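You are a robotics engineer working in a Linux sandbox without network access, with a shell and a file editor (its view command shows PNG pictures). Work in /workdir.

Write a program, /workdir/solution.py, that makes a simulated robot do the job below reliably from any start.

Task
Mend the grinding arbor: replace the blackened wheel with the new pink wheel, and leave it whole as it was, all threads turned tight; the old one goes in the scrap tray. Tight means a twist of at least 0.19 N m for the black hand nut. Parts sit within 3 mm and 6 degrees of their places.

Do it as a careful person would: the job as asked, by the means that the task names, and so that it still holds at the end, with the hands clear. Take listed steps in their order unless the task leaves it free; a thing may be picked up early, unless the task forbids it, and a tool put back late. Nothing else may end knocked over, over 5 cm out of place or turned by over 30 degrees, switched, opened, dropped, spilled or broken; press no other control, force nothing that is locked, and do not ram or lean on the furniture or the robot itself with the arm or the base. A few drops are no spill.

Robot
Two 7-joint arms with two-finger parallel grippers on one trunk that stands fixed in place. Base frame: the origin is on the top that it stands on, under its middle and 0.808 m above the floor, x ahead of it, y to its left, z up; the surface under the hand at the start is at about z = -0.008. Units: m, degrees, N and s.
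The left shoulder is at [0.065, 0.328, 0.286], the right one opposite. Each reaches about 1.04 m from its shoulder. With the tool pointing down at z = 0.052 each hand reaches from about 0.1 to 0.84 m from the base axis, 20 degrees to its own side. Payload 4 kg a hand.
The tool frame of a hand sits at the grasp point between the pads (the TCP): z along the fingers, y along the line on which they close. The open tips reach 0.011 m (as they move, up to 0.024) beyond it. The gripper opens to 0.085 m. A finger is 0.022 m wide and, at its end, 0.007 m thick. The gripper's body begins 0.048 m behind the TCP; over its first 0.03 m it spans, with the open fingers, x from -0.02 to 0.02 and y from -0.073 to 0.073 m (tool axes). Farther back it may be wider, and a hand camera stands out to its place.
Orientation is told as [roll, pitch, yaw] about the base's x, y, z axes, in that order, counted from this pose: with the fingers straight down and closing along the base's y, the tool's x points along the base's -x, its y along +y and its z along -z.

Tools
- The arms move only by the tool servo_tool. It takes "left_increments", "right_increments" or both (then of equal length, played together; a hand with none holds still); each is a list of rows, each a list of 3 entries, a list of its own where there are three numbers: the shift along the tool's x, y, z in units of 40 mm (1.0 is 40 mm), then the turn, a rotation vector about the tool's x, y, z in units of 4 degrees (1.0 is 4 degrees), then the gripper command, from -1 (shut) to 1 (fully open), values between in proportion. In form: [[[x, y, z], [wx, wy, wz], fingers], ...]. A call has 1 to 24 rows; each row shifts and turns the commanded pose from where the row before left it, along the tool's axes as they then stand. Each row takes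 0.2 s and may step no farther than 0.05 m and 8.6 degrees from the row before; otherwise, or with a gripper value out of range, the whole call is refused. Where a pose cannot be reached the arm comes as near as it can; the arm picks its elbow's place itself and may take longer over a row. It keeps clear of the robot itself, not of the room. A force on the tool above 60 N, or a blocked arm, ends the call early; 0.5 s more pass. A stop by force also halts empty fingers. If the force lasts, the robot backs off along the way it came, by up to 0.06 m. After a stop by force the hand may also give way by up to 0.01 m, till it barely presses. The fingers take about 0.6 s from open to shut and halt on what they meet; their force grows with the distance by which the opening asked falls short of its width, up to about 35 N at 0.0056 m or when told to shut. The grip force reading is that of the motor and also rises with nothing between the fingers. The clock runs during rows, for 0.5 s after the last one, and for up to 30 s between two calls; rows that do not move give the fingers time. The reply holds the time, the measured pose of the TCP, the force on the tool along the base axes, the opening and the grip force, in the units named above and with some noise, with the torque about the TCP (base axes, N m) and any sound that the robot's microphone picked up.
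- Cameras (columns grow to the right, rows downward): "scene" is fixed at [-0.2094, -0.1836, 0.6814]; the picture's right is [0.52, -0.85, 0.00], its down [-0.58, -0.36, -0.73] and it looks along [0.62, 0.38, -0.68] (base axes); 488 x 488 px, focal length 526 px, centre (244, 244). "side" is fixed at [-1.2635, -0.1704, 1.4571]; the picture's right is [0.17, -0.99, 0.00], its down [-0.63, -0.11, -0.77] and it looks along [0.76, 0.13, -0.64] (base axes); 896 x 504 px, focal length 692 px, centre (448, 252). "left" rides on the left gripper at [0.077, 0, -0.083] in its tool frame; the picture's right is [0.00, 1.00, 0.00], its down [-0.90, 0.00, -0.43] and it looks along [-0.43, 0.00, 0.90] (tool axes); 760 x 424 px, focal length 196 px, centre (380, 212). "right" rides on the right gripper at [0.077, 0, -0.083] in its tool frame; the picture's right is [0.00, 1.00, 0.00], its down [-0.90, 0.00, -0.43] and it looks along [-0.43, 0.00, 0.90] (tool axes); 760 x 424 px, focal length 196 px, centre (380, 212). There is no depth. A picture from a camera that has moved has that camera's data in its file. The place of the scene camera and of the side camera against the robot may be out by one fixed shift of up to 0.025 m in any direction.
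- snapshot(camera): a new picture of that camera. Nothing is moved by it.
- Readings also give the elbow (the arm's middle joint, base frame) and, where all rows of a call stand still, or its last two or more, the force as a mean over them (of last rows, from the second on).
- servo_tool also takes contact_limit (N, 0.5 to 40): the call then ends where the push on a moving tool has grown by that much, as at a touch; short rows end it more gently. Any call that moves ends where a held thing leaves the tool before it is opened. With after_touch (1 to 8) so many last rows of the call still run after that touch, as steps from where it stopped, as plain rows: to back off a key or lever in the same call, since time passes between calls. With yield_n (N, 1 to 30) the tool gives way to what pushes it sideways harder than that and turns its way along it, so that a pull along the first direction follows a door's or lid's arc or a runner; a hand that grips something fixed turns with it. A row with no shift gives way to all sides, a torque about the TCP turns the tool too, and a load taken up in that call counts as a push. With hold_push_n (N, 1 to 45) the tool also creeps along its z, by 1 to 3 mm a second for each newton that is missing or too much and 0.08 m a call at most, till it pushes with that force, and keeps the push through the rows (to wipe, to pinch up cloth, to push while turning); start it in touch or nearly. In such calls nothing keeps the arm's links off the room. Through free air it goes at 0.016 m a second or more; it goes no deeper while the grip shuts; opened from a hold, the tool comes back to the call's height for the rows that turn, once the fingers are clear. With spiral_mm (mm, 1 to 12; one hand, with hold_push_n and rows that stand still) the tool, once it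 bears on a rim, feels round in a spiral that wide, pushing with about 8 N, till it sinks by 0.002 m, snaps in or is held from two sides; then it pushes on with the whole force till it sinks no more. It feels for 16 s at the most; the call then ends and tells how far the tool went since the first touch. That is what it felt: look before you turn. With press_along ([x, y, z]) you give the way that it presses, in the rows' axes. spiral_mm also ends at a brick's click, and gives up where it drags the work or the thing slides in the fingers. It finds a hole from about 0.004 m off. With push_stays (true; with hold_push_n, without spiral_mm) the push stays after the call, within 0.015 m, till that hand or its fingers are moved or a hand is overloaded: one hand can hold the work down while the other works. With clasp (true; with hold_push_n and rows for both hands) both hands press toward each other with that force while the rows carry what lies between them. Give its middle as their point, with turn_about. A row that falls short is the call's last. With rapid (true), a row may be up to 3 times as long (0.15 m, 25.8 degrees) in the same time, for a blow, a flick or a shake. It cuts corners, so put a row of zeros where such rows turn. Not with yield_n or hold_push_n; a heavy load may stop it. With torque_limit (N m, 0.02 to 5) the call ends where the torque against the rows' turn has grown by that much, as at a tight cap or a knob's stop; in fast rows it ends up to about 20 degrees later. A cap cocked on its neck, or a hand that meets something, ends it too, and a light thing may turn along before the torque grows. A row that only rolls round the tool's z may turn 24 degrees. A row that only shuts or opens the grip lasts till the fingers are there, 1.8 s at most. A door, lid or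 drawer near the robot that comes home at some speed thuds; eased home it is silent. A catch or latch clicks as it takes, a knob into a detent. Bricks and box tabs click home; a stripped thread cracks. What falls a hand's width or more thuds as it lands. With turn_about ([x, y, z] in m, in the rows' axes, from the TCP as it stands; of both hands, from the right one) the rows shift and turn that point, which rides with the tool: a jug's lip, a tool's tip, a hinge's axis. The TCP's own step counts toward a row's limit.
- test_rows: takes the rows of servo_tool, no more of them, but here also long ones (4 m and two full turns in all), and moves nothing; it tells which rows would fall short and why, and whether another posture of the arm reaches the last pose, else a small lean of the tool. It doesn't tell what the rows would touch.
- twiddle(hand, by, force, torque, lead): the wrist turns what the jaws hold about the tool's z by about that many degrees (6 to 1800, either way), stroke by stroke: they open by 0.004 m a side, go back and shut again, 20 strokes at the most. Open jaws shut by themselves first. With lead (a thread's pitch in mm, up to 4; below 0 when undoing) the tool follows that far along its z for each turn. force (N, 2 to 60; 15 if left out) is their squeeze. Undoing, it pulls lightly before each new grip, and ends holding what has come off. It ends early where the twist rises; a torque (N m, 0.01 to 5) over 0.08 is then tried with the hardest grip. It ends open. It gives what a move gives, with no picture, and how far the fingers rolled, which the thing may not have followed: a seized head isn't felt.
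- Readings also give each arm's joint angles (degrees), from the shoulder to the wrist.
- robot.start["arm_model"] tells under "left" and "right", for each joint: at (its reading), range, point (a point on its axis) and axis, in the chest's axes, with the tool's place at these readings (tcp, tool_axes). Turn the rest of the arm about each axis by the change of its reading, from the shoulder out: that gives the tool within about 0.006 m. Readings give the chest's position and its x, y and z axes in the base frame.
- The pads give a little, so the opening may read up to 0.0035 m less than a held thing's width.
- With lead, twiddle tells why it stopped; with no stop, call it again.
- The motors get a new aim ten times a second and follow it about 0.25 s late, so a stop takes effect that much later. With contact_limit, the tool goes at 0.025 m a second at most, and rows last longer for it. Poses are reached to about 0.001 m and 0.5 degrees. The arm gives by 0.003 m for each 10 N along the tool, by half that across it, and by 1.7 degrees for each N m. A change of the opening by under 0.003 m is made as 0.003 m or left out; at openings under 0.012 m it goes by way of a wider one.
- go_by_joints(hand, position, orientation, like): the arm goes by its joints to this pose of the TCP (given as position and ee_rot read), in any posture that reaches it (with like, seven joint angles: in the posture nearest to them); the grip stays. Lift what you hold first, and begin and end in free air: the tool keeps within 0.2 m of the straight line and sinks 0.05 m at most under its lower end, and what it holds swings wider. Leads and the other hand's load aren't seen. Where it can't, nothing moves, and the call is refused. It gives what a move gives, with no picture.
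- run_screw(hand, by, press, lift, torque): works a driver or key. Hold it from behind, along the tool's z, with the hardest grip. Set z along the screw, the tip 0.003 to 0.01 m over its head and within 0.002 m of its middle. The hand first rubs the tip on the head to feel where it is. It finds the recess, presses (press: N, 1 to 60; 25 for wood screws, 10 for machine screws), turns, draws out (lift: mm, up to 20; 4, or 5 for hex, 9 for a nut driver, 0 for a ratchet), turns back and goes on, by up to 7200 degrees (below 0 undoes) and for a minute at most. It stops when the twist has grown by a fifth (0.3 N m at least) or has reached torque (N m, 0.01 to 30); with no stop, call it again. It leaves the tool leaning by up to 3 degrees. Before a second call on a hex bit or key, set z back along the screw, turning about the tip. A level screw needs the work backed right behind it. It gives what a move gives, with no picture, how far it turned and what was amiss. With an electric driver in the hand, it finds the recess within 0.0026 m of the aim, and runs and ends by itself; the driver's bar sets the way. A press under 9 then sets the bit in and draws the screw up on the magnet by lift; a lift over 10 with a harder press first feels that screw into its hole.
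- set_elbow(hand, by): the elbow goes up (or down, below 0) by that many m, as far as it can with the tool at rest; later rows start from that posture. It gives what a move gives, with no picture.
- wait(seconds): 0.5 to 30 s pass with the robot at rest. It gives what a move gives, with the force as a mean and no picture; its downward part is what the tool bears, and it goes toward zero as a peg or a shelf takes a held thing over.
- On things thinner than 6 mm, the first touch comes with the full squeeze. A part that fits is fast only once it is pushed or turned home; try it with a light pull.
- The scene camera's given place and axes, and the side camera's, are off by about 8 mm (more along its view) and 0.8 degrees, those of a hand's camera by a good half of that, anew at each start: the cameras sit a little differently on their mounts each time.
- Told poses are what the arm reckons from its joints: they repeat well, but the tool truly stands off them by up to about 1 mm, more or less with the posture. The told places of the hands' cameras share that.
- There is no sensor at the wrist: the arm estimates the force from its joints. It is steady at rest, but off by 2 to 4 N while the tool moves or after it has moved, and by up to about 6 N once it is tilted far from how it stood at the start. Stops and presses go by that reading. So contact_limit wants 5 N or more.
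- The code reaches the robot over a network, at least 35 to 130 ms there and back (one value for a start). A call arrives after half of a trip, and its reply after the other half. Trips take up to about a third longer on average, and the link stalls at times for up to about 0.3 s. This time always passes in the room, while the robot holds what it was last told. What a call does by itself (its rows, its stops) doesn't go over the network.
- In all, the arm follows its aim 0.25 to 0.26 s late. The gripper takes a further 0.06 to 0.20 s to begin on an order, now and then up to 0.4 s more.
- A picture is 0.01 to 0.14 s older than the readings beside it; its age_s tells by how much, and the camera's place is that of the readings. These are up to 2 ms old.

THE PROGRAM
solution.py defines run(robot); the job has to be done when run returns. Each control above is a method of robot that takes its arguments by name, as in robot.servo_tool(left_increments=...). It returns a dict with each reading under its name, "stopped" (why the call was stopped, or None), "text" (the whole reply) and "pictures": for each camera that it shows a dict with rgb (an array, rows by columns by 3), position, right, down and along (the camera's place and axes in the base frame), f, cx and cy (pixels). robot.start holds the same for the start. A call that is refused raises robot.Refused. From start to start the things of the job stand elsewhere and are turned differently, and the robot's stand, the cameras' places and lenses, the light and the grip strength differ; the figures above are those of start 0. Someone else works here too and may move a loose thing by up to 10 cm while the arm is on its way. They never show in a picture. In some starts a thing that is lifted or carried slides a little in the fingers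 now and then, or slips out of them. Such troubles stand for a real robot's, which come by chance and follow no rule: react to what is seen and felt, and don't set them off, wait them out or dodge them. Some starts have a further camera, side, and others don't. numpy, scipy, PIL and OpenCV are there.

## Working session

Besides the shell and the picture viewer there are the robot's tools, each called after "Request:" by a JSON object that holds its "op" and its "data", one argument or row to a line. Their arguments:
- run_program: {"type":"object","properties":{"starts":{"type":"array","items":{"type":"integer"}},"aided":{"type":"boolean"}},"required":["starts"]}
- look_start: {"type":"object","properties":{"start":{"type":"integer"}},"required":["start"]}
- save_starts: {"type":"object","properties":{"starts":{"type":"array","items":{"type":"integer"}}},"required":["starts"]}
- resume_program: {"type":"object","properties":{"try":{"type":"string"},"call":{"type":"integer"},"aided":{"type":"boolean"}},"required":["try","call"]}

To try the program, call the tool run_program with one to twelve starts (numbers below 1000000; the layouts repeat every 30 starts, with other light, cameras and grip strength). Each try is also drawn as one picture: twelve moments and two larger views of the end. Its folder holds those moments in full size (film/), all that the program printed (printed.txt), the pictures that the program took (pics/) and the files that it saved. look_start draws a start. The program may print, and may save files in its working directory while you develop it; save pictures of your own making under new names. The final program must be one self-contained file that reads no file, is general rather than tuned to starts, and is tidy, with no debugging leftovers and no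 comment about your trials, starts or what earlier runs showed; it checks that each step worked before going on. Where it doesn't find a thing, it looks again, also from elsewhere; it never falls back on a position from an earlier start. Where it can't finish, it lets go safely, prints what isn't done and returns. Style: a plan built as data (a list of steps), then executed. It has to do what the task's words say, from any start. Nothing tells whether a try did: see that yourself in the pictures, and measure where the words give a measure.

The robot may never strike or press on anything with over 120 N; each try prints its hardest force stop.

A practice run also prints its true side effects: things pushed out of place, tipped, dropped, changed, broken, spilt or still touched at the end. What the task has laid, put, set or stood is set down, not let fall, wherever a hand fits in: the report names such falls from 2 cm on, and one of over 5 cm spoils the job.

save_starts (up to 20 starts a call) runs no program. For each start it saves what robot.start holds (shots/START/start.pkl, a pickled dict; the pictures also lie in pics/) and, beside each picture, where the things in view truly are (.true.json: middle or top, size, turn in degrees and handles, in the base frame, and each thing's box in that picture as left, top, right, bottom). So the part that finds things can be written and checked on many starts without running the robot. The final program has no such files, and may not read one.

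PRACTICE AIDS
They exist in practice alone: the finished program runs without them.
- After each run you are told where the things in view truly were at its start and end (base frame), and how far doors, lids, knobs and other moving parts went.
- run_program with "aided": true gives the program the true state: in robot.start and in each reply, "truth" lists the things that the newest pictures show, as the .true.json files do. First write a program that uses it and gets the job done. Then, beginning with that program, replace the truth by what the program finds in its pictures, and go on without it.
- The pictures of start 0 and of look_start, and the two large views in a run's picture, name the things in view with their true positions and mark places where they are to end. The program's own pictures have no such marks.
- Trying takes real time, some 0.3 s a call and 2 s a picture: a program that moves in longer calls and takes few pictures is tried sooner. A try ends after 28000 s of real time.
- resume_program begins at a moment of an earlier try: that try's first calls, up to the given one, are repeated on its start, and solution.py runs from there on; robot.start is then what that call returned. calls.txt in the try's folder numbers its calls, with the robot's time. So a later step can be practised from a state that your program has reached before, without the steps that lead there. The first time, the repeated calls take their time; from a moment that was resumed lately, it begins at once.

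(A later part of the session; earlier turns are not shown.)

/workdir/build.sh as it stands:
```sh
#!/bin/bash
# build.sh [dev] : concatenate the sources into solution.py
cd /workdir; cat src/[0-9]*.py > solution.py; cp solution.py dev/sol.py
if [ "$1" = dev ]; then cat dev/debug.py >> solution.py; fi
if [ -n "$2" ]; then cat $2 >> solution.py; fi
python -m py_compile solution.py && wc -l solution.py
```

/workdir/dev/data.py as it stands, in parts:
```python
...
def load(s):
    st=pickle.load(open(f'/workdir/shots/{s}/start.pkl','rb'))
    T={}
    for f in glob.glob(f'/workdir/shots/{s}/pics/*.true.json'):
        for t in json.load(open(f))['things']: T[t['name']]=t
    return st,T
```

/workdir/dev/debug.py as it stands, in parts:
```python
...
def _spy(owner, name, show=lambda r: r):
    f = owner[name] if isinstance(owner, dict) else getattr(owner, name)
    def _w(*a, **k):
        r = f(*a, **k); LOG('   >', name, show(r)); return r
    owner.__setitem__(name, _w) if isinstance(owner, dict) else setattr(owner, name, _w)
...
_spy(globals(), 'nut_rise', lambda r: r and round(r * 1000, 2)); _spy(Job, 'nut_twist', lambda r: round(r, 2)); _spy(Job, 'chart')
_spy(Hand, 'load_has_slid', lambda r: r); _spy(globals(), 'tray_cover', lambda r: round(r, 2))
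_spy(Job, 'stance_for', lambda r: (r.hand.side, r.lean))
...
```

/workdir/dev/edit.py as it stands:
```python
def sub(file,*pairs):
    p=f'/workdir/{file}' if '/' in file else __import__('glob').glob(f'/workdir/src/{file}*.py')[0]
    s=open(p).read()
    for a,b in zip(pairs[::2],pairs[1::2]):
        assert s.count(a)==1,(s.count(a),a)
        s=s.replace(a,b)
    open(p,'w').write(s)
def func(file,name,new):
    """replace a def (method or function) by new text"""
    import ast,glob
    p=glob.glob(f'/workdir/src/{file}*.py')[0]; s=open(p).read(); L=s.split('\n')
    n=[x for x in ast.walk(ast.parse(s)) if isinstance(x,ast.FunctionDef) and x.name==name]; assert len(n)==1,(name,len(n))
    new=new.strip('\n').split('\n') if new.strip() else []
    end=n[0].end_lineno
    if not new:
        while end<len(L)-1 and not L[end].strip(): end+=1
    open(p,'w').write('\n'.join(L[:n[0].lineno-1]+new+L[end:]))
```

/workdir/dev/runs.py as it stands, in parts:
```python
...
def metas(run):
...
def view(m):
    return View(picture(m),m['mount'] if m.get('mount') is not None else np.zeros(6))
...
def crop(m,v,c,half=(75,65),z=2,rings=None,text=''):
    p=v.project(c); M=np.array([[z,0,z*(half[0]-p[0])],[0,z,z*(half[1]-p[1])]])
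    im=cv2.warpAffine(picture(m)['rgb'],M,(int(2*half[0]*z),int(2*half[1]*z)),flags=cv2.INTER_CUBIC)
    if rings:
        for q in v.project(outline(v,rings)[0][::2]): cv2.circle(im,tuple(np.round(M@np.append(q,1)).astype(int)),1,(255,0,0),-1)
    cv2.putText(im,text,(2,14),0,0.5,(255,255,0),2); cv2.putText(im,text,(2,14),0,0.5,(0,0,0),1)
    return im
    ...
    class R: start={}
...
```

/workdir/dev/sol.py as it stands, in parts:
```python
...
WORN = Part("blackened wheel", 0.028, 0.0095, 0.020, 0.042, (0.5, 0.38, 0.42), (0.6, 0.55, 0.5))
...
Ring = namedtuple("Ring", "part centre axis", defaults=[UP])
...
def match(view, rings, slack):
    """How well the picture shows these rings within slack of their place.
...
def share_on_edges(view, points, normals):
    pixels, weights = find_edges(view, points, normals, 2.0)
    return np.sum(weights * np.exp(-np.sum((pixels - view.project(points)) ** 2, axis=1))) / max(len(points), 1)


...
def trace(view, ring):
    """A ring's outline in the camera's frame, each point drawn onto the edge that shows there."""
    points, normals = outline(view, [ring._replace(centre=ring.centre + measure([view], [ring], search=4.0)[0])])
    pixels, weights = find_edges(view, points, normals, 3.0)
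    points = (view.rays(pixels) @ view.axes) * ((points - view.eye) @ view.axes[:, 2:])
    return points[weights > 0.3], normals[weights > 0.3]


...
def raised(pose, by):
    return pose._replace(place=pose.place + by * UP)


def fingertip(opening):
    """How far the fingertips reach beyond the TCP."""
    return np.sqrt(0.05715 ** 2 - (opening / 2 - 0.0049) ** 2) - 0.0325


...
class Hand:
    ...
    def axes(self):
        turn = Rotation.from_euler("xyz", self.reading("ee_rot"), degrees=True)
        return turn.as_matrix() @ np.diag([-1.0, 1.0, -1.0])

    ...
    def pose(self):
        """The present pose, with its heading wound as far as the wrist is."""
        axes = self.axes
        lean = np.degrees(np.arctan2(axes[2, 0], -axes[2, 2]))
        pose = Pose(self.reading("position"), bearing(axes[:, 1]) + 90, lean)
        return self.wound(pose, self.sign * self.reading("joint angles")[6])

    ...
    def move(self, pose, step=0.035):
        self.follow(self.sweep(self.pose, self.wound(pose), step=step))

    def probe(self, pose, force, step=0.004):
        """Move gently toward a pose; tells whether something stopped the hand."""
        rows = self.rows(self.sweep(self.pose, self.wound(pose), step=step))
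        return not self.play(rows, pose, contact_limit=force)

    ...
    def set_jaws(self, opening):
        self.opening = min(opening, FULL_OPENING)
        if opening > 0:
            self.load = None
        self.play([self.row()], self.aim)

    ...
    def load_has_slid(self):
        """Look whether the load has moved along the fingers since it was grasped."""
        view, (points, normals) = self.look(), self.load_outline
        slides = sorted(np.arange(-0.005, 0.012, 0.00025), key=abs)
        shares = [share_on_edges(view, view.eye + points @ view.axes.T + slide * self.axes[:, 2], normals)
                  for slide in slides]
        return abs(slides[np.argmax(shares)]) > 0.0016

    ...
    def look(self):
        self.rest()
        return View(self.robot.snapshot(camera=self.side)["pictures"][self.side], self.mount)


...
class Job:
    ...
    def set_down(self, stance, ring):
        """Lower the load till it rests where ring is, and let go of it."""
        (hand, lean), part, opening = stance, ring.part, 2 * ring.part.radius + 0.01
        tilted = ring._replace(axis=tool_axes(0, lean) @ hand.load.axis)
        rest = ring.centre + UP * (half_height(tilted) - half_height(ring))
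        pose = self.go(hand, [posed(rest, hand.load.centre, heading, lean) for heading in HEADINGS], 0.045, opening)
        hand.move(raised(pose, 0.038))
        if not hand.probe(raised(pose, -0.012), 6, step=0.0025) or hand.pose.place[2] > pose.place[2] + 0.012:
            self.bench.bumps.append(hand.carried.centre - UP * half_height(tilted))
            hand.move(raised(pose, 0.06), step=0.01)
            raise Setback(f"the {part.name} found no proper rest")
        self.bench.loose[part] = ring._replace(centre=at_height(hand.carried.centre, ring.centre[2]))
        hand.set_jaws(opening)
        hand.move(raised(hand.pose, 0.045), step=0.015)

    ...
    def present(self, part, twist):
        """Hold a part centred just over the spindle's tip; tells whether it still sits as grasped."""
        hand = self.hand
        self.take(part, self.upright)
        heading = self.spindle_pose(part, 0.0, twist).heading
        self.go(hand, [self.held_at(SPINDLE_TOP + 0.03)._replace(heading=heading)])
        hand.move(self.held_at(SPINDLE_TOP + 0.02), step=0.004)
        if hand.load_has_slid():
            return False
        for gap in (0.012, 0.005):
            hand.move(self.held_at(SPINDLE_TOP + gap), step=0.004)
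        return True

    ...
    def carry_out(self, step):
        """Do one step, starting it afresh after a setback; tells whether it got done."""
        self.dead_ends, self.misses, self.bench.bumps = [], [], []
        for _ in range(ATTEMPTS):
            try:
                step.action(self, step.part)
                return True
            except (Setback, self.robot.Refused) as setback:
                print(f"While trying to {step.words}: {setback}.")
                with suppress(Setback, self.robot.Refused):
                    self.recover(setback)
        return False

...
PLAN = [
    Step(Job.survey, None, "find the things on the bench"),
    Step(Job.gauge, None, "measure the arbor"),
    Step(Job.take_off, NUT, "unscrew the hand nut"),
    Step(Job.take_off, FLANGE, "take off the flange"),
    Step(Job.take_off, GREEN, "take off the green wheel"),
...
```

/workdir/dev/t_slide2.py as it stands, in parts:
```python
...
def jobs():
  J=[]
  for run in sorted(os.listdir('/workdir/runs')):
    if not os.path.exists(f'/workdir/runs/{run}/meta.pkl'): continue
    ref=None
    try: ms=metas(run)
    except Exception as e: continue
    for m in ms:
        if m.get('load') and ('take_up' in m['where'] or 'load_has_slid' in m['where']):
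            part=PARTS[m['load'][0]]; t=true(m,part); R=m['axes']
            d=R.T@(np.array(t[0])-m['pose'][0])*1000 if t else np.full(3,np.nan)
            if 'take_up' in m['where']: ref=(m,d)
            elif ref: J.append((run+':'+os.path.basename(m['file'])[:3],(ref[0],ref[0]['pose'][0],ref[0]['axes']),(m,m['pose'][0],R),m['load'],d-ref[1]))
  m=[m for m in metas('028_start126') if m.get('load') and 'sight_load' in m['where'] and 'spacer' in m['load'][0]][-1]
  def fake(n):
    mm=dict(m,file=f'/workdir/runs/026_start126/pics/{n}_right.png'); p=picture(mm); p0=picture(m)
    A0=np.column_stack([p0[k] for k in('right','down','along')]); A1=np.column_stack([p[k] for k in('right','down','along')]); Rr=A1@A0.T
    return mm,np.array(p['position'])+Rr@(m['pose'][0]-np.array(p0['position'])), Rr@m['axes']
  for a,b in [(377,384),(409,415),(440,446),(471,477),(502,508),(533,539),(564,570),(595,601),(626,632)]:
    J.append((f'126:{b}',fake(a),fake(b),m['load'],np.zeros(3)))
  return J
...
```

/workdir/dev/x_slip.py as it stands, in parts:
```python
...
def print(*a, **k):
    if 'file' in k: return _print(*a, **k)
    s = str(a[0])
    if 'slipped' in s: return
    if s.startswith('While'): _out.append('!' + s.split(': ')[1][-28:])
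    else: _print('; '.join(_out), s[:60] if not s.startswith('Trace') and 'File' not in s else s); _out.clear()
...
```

```bash
cd /workdir; python - <<'EOF'
from PIL import Image
import json
ims=[]
for n in (261,267,277,288,297):
    f=f'runs/029_start144/pics/{n}_right'
    j=json.load(open(f+'.json')); print(n,j['position'],j['along'])
    ims.append(Image.open(f+'.png').convert('RGB').crop((250,20,510,300)).resize((520,560),Image.LANCZOS))
S=Image.new('RGB',(520*3,560*2))
for k,i in enumerate(ims): S.paste(i,(520*(k%3),560*(k//3)))
S.save('pics/t144.png')
EOF
```

```text
261 [0.6073, -0.0218, 0.1465] [-0.3762, -0.2125, -0.9019]
267 [0.2856, -0.0367, 0.3103] [-0.3761, -0.2136, -0.9016]
277 [0.2794, -0.0416, 0.3104] [-0.375, -0.2139, -0.902]
288 [0.2791, -0.0422, 0.3109] [-0.3728, -0.2128, -0.9031]
297 [0.2797, -0.0411, 0.3101] [-0.376, -0.2172, -0.9008]
```

View /workdir/pics/t144.png

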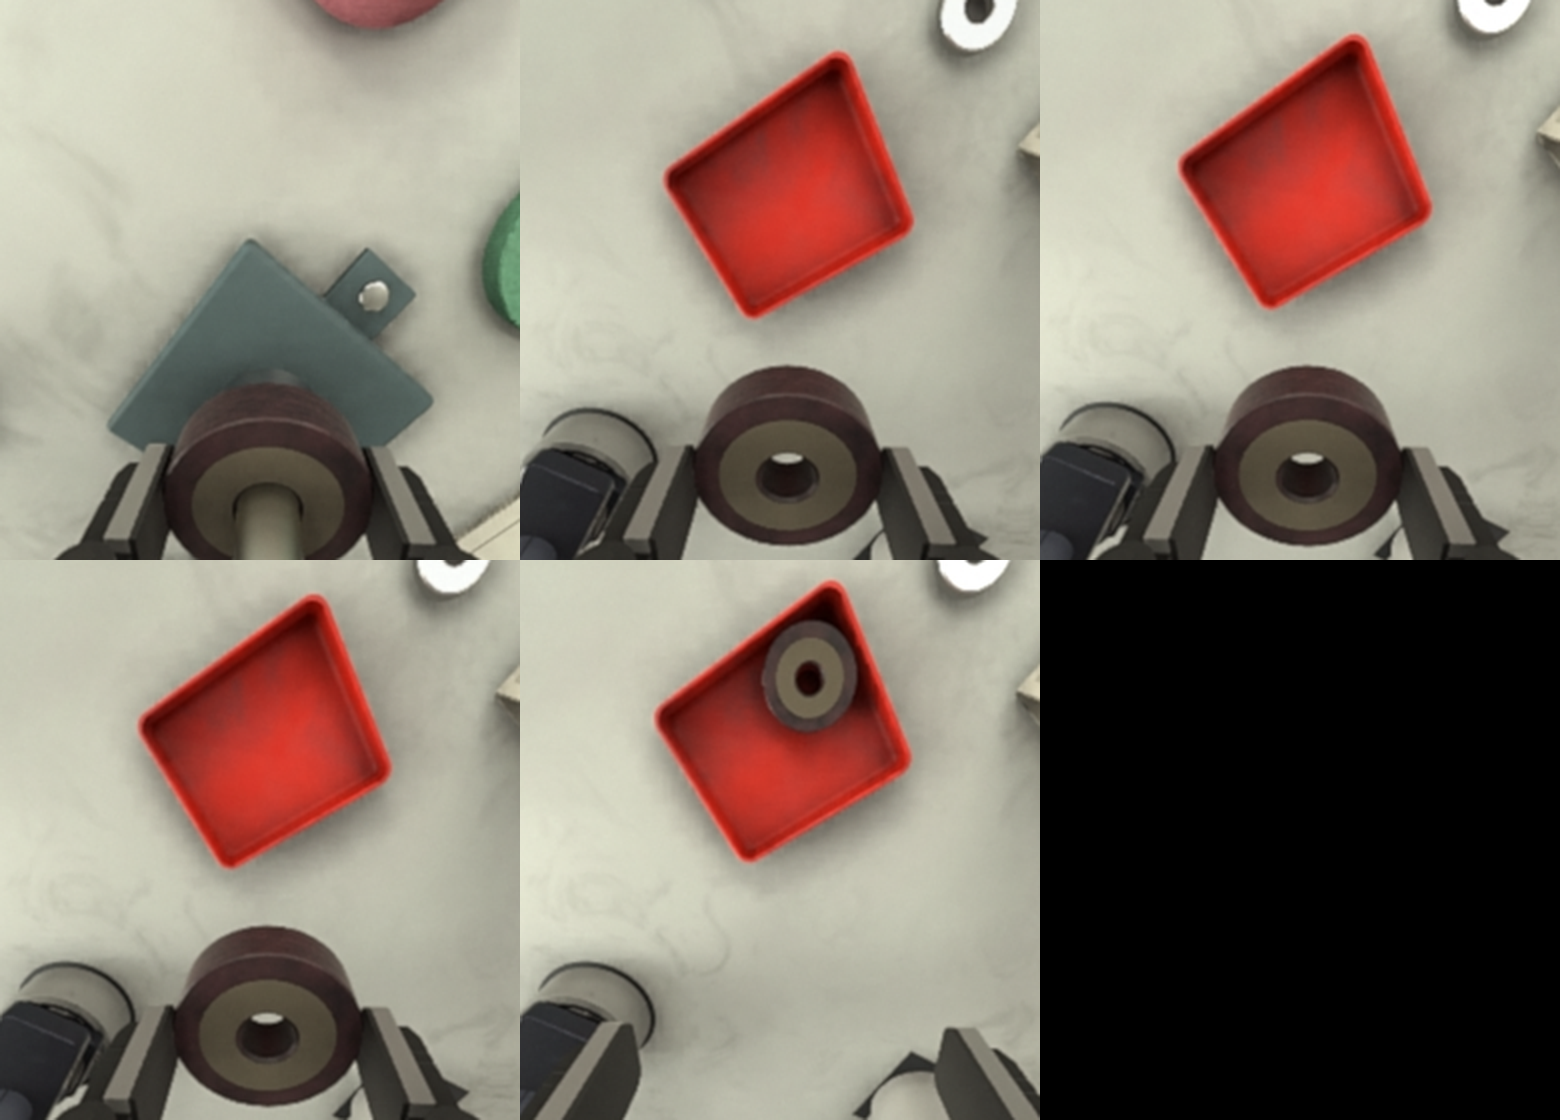

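```bash
cd /workdir; grep -c "" /dev/null; grep -h "While trying" runs/0{15,16,17,18,23,26,27,28,29}_*/printed.txt | sed 's/While trying to //' | sort | uniq -c | sort -rn | cut -c1-150; grep -l "blackened wheel slipped" runs/*/printed.txt; cd dev; cat > t_144.py <<'EOF'
from runs import *
def V(n):
    f=f'/workdir/runs/029_start144/pics/{n}_right.png'; return view(dict(file=f,mount=None))
m=[m for m in metas('028_start126') if m.get('load') and 'take_up' in m['where'] and 'blackened' in m['load'][0]][0]
v0=view(dict(m,mount=None))
def tool(v):
    Rr=v.axes@v0.axes.T; return v.eye+Rr@(m['pose'][0]-v0.eye),Rr@m['axes']
v=V(261); p,R=tool(v); pts,nr=trace(v,Ring(WORN,p+R@m['load'][1],R@m['load'][2])); print(m['load'][1]*1000,fingertip(0.056))
for n in (267,277,288,297):
    v=V(n); p,R=tool(v); s=np.arange(-0.005,0.022,0.001)
    print(n,(100*np.array([share_on_edges(v,v.eye+pts@v.axes.T+z*R[:,2],nr) for z in s])).round().astype(int))
EOF
python t_144.py
```

```text
0
     16 put the spacer back: the brass spacer has shifted in the fingers and needs a new grasp.
      8 take off the spacer: the brass spacer slipped out of the fingers.
      6 take off the flange: the steel flange slipped out of the fingers.
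      6 put the spacer back: the brass spacer slipped out of the fingers.
      6 put the flange back: the steel flange has shifted in the fingers and needs a new grasp.
      6 put the blackened wheel in the scrap tray: the blackened wheel slipped out of the fingers.
      6 put on the pink wheel: the right hand finds no way to its place.
      6 put on the pink wheel: the pink wheel has shifted in the fingers and needs a new grasp.
      5 take off the green wheel: the thin green wheel is nowhere to be seen.
      4 start the hand nut on its thread: the black hand nut sticks on the spindle.
      4 start the hand nut on its thread: the black hand nut slipped out of the fingers.
      4 put the flange back: the steel flange slipped out of the fingers.
      3 take off the spacer: the brass spacer is nowhere to be seen.
      3 put the green wheel back: the thin green wheel slipped out of the fingers.
      3 put on the pink wheel: the pink wheel slipped out of the fingers.
      2 take off the spacer: the right hand did not get where it was sent.
      2 take off the green wheel: the thin green wheel slipped out of the fingers.
      2 put the green wheel back: the thin green wheel has shifted in the fingers and needs a new grasp.
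      2 put the blackened wheel in the scrap tray: the blackened wheel found no proper rest.
      1 unscrew the hand nut: the black hand nut slipped out of the fingers.
      1 take off the spacer: the brass spacer is not on the spindle.
      1 start the hand nut on its thread: the nut was upside down and has been turned over.
      1 start the hand nut on its thread: the fingers missed the black hand nut.
      1 put the blackened wheel in the scrap tray: the right hand finds no way to its place.
runs/013_start11/printed.txt
runs/013_start29/printed.txt
runs/013_start4/printed.txt
runs/015_start43/printed.txt
runs/016_start72/printed.txt
runs/016_start74/printed.txt
runs/017_start97/printed.txt
runs/018_start108/printed.txt
runs/029_start144/printed.txt
[ 0.4 -0.  11.7] 0.019773439718465055
267 [11  7 11  9  7  8 10 12 12 11 13 12  8 10 12 19 31 65 84 45 21 13  9  7  6  9  9]
277 [12  7  9  8  6  7  8 11 12 14 14 12  8 10 12 19 32 65 82 44 20 12  9  7  6  9  9]
288 [13  7  9  8  6  7  9 11 12 15 15 11  8 11 13 20 33 67 82 43 19 12  9  6  6  9  9]
297 [3 1 0 1 2 1 2 4 4 4 2 0 0 0 0 0 0 0 0 0 0 0 0 0 0 0 0]
```

```bash
cd /workdir; cat src/40_bench.py
```

```text
# ---------------------------------------------------------------------------
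# What is where, and how to get round it
# ---------------------------------------------------------------------------

# The robot's own upright parts as (x, y, radius, top).
ROBOT_POSTS = [(0.0, 0.0, 0.06, 0.12), (-0.02, 0.0, 0.035, 1.0),
               (0.06, 0.33, 0.06, 0.34), (0.06, -0.33, 0.06, 0.34)]
BENCH_DEPTH = 0.40          # behind the leaflet's foot; farther back there may be a wall


def outside_posts(points, posts):
    """How far each point is beside and above each of some upright cylinders."""
    posts = np.array(posts)
    return np.stack([apart(points[:, None], posts) - posts[:, 2], points[:, 2:] - posts[:, 3]], axis=-1)


def nearest(outside):
    """The distance to the nearest of some solids, given how far outside of their faces it is."""
    return np.linalg.norm(np.maximum(outside, 0), axis=-1).min(axis=1)


class Bench:
    """What is known of the things on the bench."""

    def __init__(self):
        self.table = 0.0
        self.foot = None                # of the spindle, at the table's level
        self.stack = [WORN, SPACER, GREEN, FLANGE, NUT]
        self.loose = {}                 # Part -> Ring
        self.tray = self.leaflet = None
        self.bumps = []                 # points where something unseen was felt

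    def expect_loose(self, part, place):
        """Note that a part is to be looked for on the table round this place."""
        self.loose[part] = Ring(part, at_height(place, self.table + part.height / 2))

    def expect_on_spindle(self, part):
        del self.loose[part]
        self.stack.append(part)

    def distance(self, points, ignore=None):
        """From each point to the nearest thing on the bench, leaving out the part ignore."""
        posts = [(*self.foot[:2], PLATE.radius, self.table + PLATE.height - 0.002)]
        posts += [(x, y, 0.004, z) for x, y, z in self.bumps]
        if ignore not in self.stack:
            posts.append((*self.foot[:2], 0.029, self.table + 0.12))
        posts += [(*ring.centre[:2], part.radius, ring.centre[2] + half_height(ring))
                  for part, ring in self.loose.items() if part is not ignore]
        outside = [outside_posts(points, posts)]

        local = np.abs(in_frame(self.tray, points))
        wall = np.abs(np.max(local[:, :2] - TRAY_SIZE[:2] / 2, axis=1) + 0.002) - 0.002
        outside.append(np.column_stack([wall, local[:, 2] - TRAY_SIZE[2]])[:, None])

        if self.leaflet is not None:
            across, back, up = in_frame(self.leaflet, points).T
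            slope = np.radians(LEAFLET_SLOPE)
            wedge = np.max([up * np.cos(slope) - back * np.sin(slope), back - LEAFLET_DEPTH,
                            up - LEAFLET_LENGTH * np.sin(slope)], axis=0)
            margin = 0.1 * np.minimum(up - 0.08, 0.12)
            outside.append(np.column_stack([abs(across) - LEAFLET_WIDTH / 2 - margin, wedge - margin])[:, None])
        return nearest(np.concatenate(outside, axis=1))

    def in_sight(self, eye, place, part):
        """Whether nothing known would hide a part at this place from eye."""
        line = np.linspace(place + 0.012 * UP, eye, 40)
        return min(self.distance(line, part).min(), nearest(outside_posts(line, ROBOT_POSTS)).min()) > 0

    def others_at(self, place, part):
        """The rings of the other loose parts that lie at this place."""
        return [ring for other, ring in self.loose.items()
                if other is not part and apart(place, ring.centre) < other.radius + 0.005]

    def clearance(self, hand, pose, opening=None, ignore=None):
        """The room round the hand and its arm: as it is now, or empty with the given opening."""
        spheres = (hand.body(pose, hand.reading("gripper_width"), hand.load) if opening is None
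                   else hand.body(pose, opening, None))
        centres, radii = spheres[:, :3], spheres[:, 3]
        other_arm = (hand.shoulder[0], -hand.shoulder[1], LINK_RADIUS, 1.0)
        rooms = [self.distance(centres, ignore) - radii,
                 self.distance(hand.links(pose), ignore) - LINK_RADIUS,
                 nearest(outside_posts(centres, ROBOT_POSTS + [other_arm])) - radii]
        if self.leaflet is not None:
            rooms.append(BENCH_DEPTH - in_frame(self.leaflet, centres)[:, 1] - radii)
        # The fingers may come right down to the table, so it counts only once it is touched.
        over_table = centres[:, 2] - radii - self.table + 0.003
        return np.concatenate(rooms + [over_table[over_table < 0]]).min()

    def effort(self, hand, pose, lift=0.0, opening=None, ignore=None):
        """How awkward it is to come down to a pose from lift above; infinite where it cannot be done."""
        pose = hand.wound(pose)
        strain = max(hand.strain(pose), hand.strain(raised(pose, lift)))
        room = self.clearance(hand, pose, opening, ignore) if strain < 1 else 0.0
        return strain ** 6 + 0.01 / room if room > 0.001 else np.inf

    def routes(self, hand, goal):
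        """Clear ways to a pose, the lowest first."""
        start, goal = hand.pose, hand.wound(goal)
        ends = [(pose.place, self.clearance(hand, pose)) for pose in (start, goal)]
        limit = max(1.0, hand.strain(start))

        def passable(pose):
            needed = min(room - 0.003 + 0.12 * apart(pose.place, place) for place, room in ends)
            return hand.strain(pose) <= limit and self.clearance(hand, pose) > min(needed, 0.02)

        heights = np.arange(min(start.place[2], goal.place[2]), 0.46, 0.025)
        for z, arc, turn in product(heights, (0.0, 1.0), ("on the way", "first", "last")):
            over_start, over_goal = hand.lifted(start, z), hand.lifted(goal, z)
            turning = {"on the way": [], "first": [over_start._replace(heading=goal.heading)],
                       "last": [over_goal._replace(heading=start.heading)]}[turn]
            corners = [start, over_start, *turning, over_goal, goal]
            path = [pose for a, b in zip(corners, corners[1:])
                    for pose in hand.sweep(a, b, arc, 0.018 if b is goal else 0.035) + [b]]
            if all(map(passable, path)):
                yield path
```

```bash
cd /workdir; python - <<'EOF'
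import glob,re
for f in sorted(glob.glob('runs/0*/log.txt')):
    if not re.search(r'runs/0(13|14|15|16|24|25|27|28)',f): continue
    L=open(f).read().split('\n'); 
    for i,l in enumerate(L):
        if 'SETBACK' in l and 'slipped' in l:
            prev=[x for x in L[:i] if re.match(r'\d+ \d+s',x)]
            g=[x for x in prev if 'shut_on' in x][-1]
            t=lambda x:int(x.split()[1][:-1])
            print(f[5:17],l[18:32],'t',t(prev[-2])-t(g),'-',t(prev[-1])-t(g),prev[-1].split()[3][:60],re.search(r'\[.*?\]',prev[-1]).group())
EOF
```

```text
013_start0/l steel flange s t 3 - 6 take_off/lay_aside/set_down/go/follow [-39.6 -119.8 167.6]
013_start1/l pink wheel sli t 1 - 3 put_on/present/go/follow [121.5 -25.3 176.2]
013_start1/l thin green whe t 1 - 3 put_on/present/go/follow [-120.7 -20.5 175.1]
013_start11/ blackened whee t 2 - 4 scrap/lay_aside/set_down/go/follow [-99.8 -40.2 66.3]
013_start29/ blackened whee t 1 - 1 scrap/lay_aside/set_down/go/follow [-39.6 -100.4 52.1]
013_start4/l blackened whee t 0 - 4 scrap/lift_off/draw_up/probe [0.1 -0.4 135.4]
013_start4/l blackened whee t 1 - 3 scrap/lay_aside/set_down/go/follow [-80. -100.1 67.1]
014_start27/ steel flange s t 3 - 5 go/rise [-0.6 0.8 401. ]
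015_start34/ brass spacer s t 6 - 8 take_off/lay_aside/set_down/go/follow [119.7 -40. 169.1]
015_start34/ brass spacer s t 2 - 5 take_off/lay_aside/set_down/go/follow [126.3 -45.9 73. ]
015_start34/ pink wheel sli t 2 - 4 put_on/present/go/follow [-46.4 90.7 176.4]
015_start35/ brass spacer s t 2 - 4 put_on/present/go/follow [-54.8 165.9 157. ]
015_start41/ brass spacer s t 3 - 5 put_on/present/go/follow [-0.5 -91.8 162.6]
015_start43/ brass spacer s t 0 - 3 take_off/lift_off/draw_up/probe [0.8 0.6 120.4]
015_start43/ blackened whee t 1 - 4 scrap/lift_off/draw_up/probe [-0.1 -0.3 108.7]
016_start72/ blackened whee t 1 - 4 scrap/lift_off/draw_up/probe [0.7 -0.5 102.4]
016_start74/ brass spacer s t 2 - 5 take_off/lift_off/draw_up/probe [0.3 0.3 137.7]
016_start74/ blackened whee t 1 - 6 scrap/lift_off/draw_up/probe [0.4 -0.4 146.5]
024_start19/ black hand nut t 2 - 4 start_nut/turn_over/set_down/go/follow [-56.2 -124.2 132.1]
024_start4/l black hand nut t 15 - 16 turn_over/lay_aside/set_down/go/follow [-119.9 -59.6 69.2]
024_start4/l black hand nut t 3 - 5 start_nut/present/lay_aside/set_down/go/follow [-119.7 -56.2 72.7]
025_start13/ black hand nut t 2 - 3 start_nut/turn_over/pick_up/move/follow [-58.9 -123. 63. ]
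025_start27/ black hand nut t 2 - 7 turn_over/set_down/go/follow [-75.4 -120.9 67.7]
025_start27/ black hand nut t 3 - 7 turn_over/set_down/go/follow [-64.6 -128. 66.7]
028_start126 steel flange s t 4 - 7 take_off/lay_aside/set_down/go/follow [120.7 40.2 152.3]
```

```bash
cd /workdir/dev; python - <<'EOF'
from edit import *
func('30','load_has_slid','''
    def load_slide(self):
        """Look how far the load has moved along the fingers since it was grasped."""
        view, (points, normals) = self.look(), self.load_outline
        points, along = view.eye + points @ view.axes.T, self.axes[:, 2]
        return abs(max(sorted(np.arange(-0.005, self.load.part.height, 0.00025), key=abs),
                       key=lambda slide: share_on_edges(view, points + slide * along, normals)))
''')
sub('50','if hand.load_has_slid():','if hand.load_slide() > 0.0016:',
'''        if not hand.probe(raised(pose, -0.012), 6, step=0.0025) or hand.pose.place[2] > pose.place[2] + 0.012:
''','''        touched = hand.probe(raised(pose, -0.012), 6, step=0.0025)
        early = hand.pose.place[2] - pose.place[2]
        if not touched or (early > 0.012 and early > hand.load_slide() + 0.006):
''')
sub('dev/debug.py',"_spy(Hand, 'load_has_slid', lambda r: r)","_spy(Hand, 'load_slide', lambda r: round(r * 1000, 2))")
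sub('dev/t_slide2.py',"'load_has_slid' in m['where']","'load_has_slid' in m['where'] or 'load_slide' in m['where']")
EOF
cd ..; ./build.sh dev; cat dev/x_slip.py | head -40
```

```text
1781 solution.py

# forced slips while travelling
_rng = [None]; _count = [0]; _pending = []; _out = []
_follow = Hand.follow
def _f(hand, poses):
    job = _J[0]
    if _rng[0] is None and hand.load is not None: _rng[0] = np.random.default_rng(int(abs(job.bench.foot[0]) * 1e4) + SEED)
    names = _callers()
    if hand.load is not None and len(poses) > 5 and 'go' in names.split('/') and _count[0] < MOST and hand is job.hand and apart(hand.pose.place, job.bench.foot) < 0.01 and _rng[0].random() < CHANCE:
        _count[0] += 1
        off = _rng[0].uniform(0.01, 0.06)
        last = job.held_at(SPINDLE_TOP + 0.025); way = toward(bearing(poses[-1].place - job.bench.foot) + _rng[0].uniform(-30, 30))
        _follow(hand, hand.sweep(hand.pose, last._replace(place=last.place + off * way)))
        k = 0; rows = hand.rows([last._replace(place=last.place + (off + 0.002 * i) * way) for i in (1, 2, 3)])
        for r in rows[max(k - 1, 0):]: r[2] = 2 * (2 * hand.load.part.radius + 0.005) / FULL_OPENING - 1
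        hand.aim = None
        hand.reply = hand.robot.servo_tool(**{f'{hand.side}_increments': rows})
        _pending[:] = [hand.load.part]
        raise Slip(hand.carried)
    return _follow(hand, poses)
Hand.follow = _f
_look = Hand.look
def _l(hand):
    hand.rest(); rep = hand.robot.snapshot(camera=hand.side); b = _J[0].bench
    for t in rep.get('truth') or []:
        if _pending and _pending[0].name in t['name']:
            part = _pending.pop(); c = np.array(t['centre'])
            s = f"{part.name.split()[-2 if 'wheel' in part.name else -1][:5]} r{apart(c, b.foot)*1000:.0f} z{(c[2]-b.table-part.height/2)*1000:.0f} t{t['tilt']:.0f}"
            _out.append(s); LOG('##### LANDED', s)
    return View(rep['pictures'][hand.side], hand.mount)
Hand.look = _l
_print = print
def print(*a, **k):
    if 'file' in k: return _print(*a, **k)
    s = str(a[0])
    if 'slipped' in s: return
    if s.startswith('While'): _out.append('!' + s.split(': ')[1][-28:])
    else: _print('; '.join(_out), s[:60] if not s.startswith('Trace') and 'File' not in s else s); _out.clear()
SEED, MOST, CHANCE = 0, 20, 0.7
ATTEMPTS = 9
```

```bash
cd /workdir; cat > dev/x_slide.py <<'EOF'

# forced slide of the worn wheel
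_du = Job.draw_up; _done = []
def _d(job):
    hand = job.hand
    if hand.load.part is WORN and not _done:
        _done.append(1); load = hand.load
        hand.set_jaws(0.068); hand.move(raised(hand.pose, 0.0135), step=0.004); hand.set_jaws(0.0); hand.load = load
    return _du(job)
Job.draw_up = _d
del PLAN[7:]
EOF
./build.sh dev dev/x_slide.py
```

```text
1792 solution.py
```

Request:
{"op": "run_program", "data": {
  "starts": [143,138,141],
  "aided": true
}}

```text
start 143: the program ran to its end; ended at 376 s after 235 calls; force stops 0; side effects: none; picture: runs/030_start143/film.png
truly, at the start (base frame, m): pink wheel middle [0.62, 0.043, 0.005], turned -14.0 degrees; wide brass spacer middle [0.507, -0.007, 0.064], turned 179.0 degrees; thin green wheel middle [0.507, -0.007, 0.077], turned 179.0 degrees; steel flange middle [0.507, -0.007, 0.089], turned 179.0 degrees; black hand nut middle [0.507, -0.007, 0.103], turned 179.0 degrees; blackened wheel middle [0.507, -0.007, 0.047], turned 179.0 degrees; scrap top [0.246, 0.031, -0.001], turned -171.0 degrees; leaflet middle [0.533, -0.269, 0.127], turned 166.0 degrees; scrap tray middle [0.246, 0.031, 0.01], turned -171.0 degrees
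truly, at the end (base frame, m): pink wheel middle [0.62, 0.043, 0.005], turned -14.0 degrees; wide brass spacer middle [0.408, 0.153, 0.002], turned 171.0 degrees; thin green wheel middle [0.407, -0.067, 0.001], turned -159.0 degrees; steel flange middle [0.508, 0.132, 0.001], turned -174.0 degrees; black hand nut middle [0.387, 0.054, 0.003], turned 128.0 degrees; blackened wheel middle [0.245, 0.032, 0.009], turned 171.0 degrees; scrap top [0.246, 0.031, -0.001], turned -171.0 degrees; scrap tray middle [0.246, 0.031, 0.01], turned -171.0 degrees; leaflet middle [0.533, -0.269, 0.127], turned 166.0 degrees
The arbor is mended and the blackened wheel is in the scrap tray.
calls 235 real 338s cpu 10s

start 138: the program ran to its end; ended at 379 s after 234 calls; force stops 0; side effects: none; picture: runs/030_start138/film.png
truly, at the start (base frame, m): pink wheel middle [0.318, 0.212, 0.004], turned 86.0 degrees; thin green wheel middle [0.278, 0.069, 0.076], turned -95.0 degrees; steel flange middle [0.278, 0.069, 0.088], turned -95.0 degrees; black hand nut middle [0.278, 0.069, 0.103], turned -95.0 degrees; blackened wheel middle [0.278, 0.069, 0.046], turned -95.0 degrees; scrap top [0.127, -0.182, -0.002], turned -72.0 degrees; leaflet middle [0.504, -0.029, 0.127], turned -81.0 degrees; coarse blue wheel middle [0.36, 0.334, 0.002], turned -95.0 degrees
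truly, at the end (base frame, m): pink wheel middle [0.318, 0.212, 0.004], turned 86.0 degrees; wide brass spacer middle [0.339, -0.151, 0.001], turned -90.0 degrees; thin green wheel middle [0.338, -0.01, 0.0], turned -135.0 degrees; steel flange middle [0.278, -0.071, 0.0], turned -90.0 degrees; black hand nut middle [0.178, -0.011, 0.002], turned -176.0 degrees; blackened wheel middle [0.127, -0.183, 0.008], turned -59.0 degrees; scrap top [0.127, -0.182, -0.002], turned -72.0 degrees; scrap tray middle [0.127, -0.182, 0.009], turned -72.0 degrees
The arbor is mended and the blackened wheel is in the scrap tray.
calls 234 real 330s cpu 9s

start 141: the program ran to its end; ended at 383 s after 246 calls; force stops 0; side effects: none; picture: runs/030_start141/film.png
truly, at the start (base frame, m): pink wheel middle [0.219, -0.039, 0.003], turned 102.0 degrees; thin green wheel middle [0.424, 0.063, 0.075], turned 12.0 degrees; steel flange middle [0.424, 0.063, 0.087], turned 12.0 degrees; black hand nut middle [0.424, 0.063, 0.102], turned 12.0 degrees; blackened wheel middle [0.424, 0.063, 0.045], turned 12.0 degrees; scrap top [0.628, -0.008, -0.003], turned -7.0 degrees; leaflet middle [0.443, 0.334, 0.126], turned 12.0 degrees; scrap tray middle [0.628, -0.008, 0.008], turned -7.0 degrees
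truly, at the end (base frame, m): pink wheel middle [0.219, -0.039, 0.003], turned 102.0 degrees; wide brass spacer middle [0.305, 0.023, 0.0], turned 40.0 degrees; thin green wheel middle [0.465, -0.057, -0.001], turned 24.0 degrees; steel flange middle [0.304, 0.123, -0.001], turned -6.0 degrees; black hand nut middle [0.364, -0.059, 0.001], turned -159.0 degrees; blackened wheel middle [0.628, -0.006, 0.007], turned 9.0 degrees; scrap top [0.628, -0.008, -0.003], turned -7.0 degrees; scrap tray middle [0.628, -0.008, 0.008], turned -7.0 degrees; leaflet middle [0.443, 0.334, 0.126], turned 12.0 degrees
The arbor is mended and the blackened wheel is in the scrap tray.
calls 246 real 343s cpu 10s
```

```bash
cd /workdir; for s in 143 138 141; do grep -E "scrap/set_down/probe|> load_slide" runs/030_start$s/log.txt | cut -c1-130; done; ./build.sh; md5sum solution.py; rm -rf dev/src_bak5; cp -r src dev/src_bak5; awk 'length>120' solution.py | wc -l; grep -c "development wrapper" solution.py
```

```text
227 368s l scrap/set_down/probe [-260.9 38. 39.3] [0. -0.1 135. ] F [-0.1 0.3 2.9] Tz 0.24 w 55.7 g 41 [59 34 2 124 -3 22 -10] TOU
> load_slide 12.0
226 372s l scrap/set_down/probe [-150.4 -251.8 40.1] [0.3 0. 165.3] F [0.5 -0.2 -0.1] Tz -0.08 w 55.9 g 36 [98 48 26 92 -27 46 -46
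> load_slide 14.0
238 376s r scrap/set_down/probe [203.6 -69.1 39.2] [-0.3 0.2 -134.6] F [-0.6 0.2 0.4] Tz 0.07 w 55.6 g 43 [29 62 -2 55 1 63 15] TO
> load_slide 13.0
1716 solution.py
aef37f07f5f55e10bd9afec887de6356  solution.py
0
0
```

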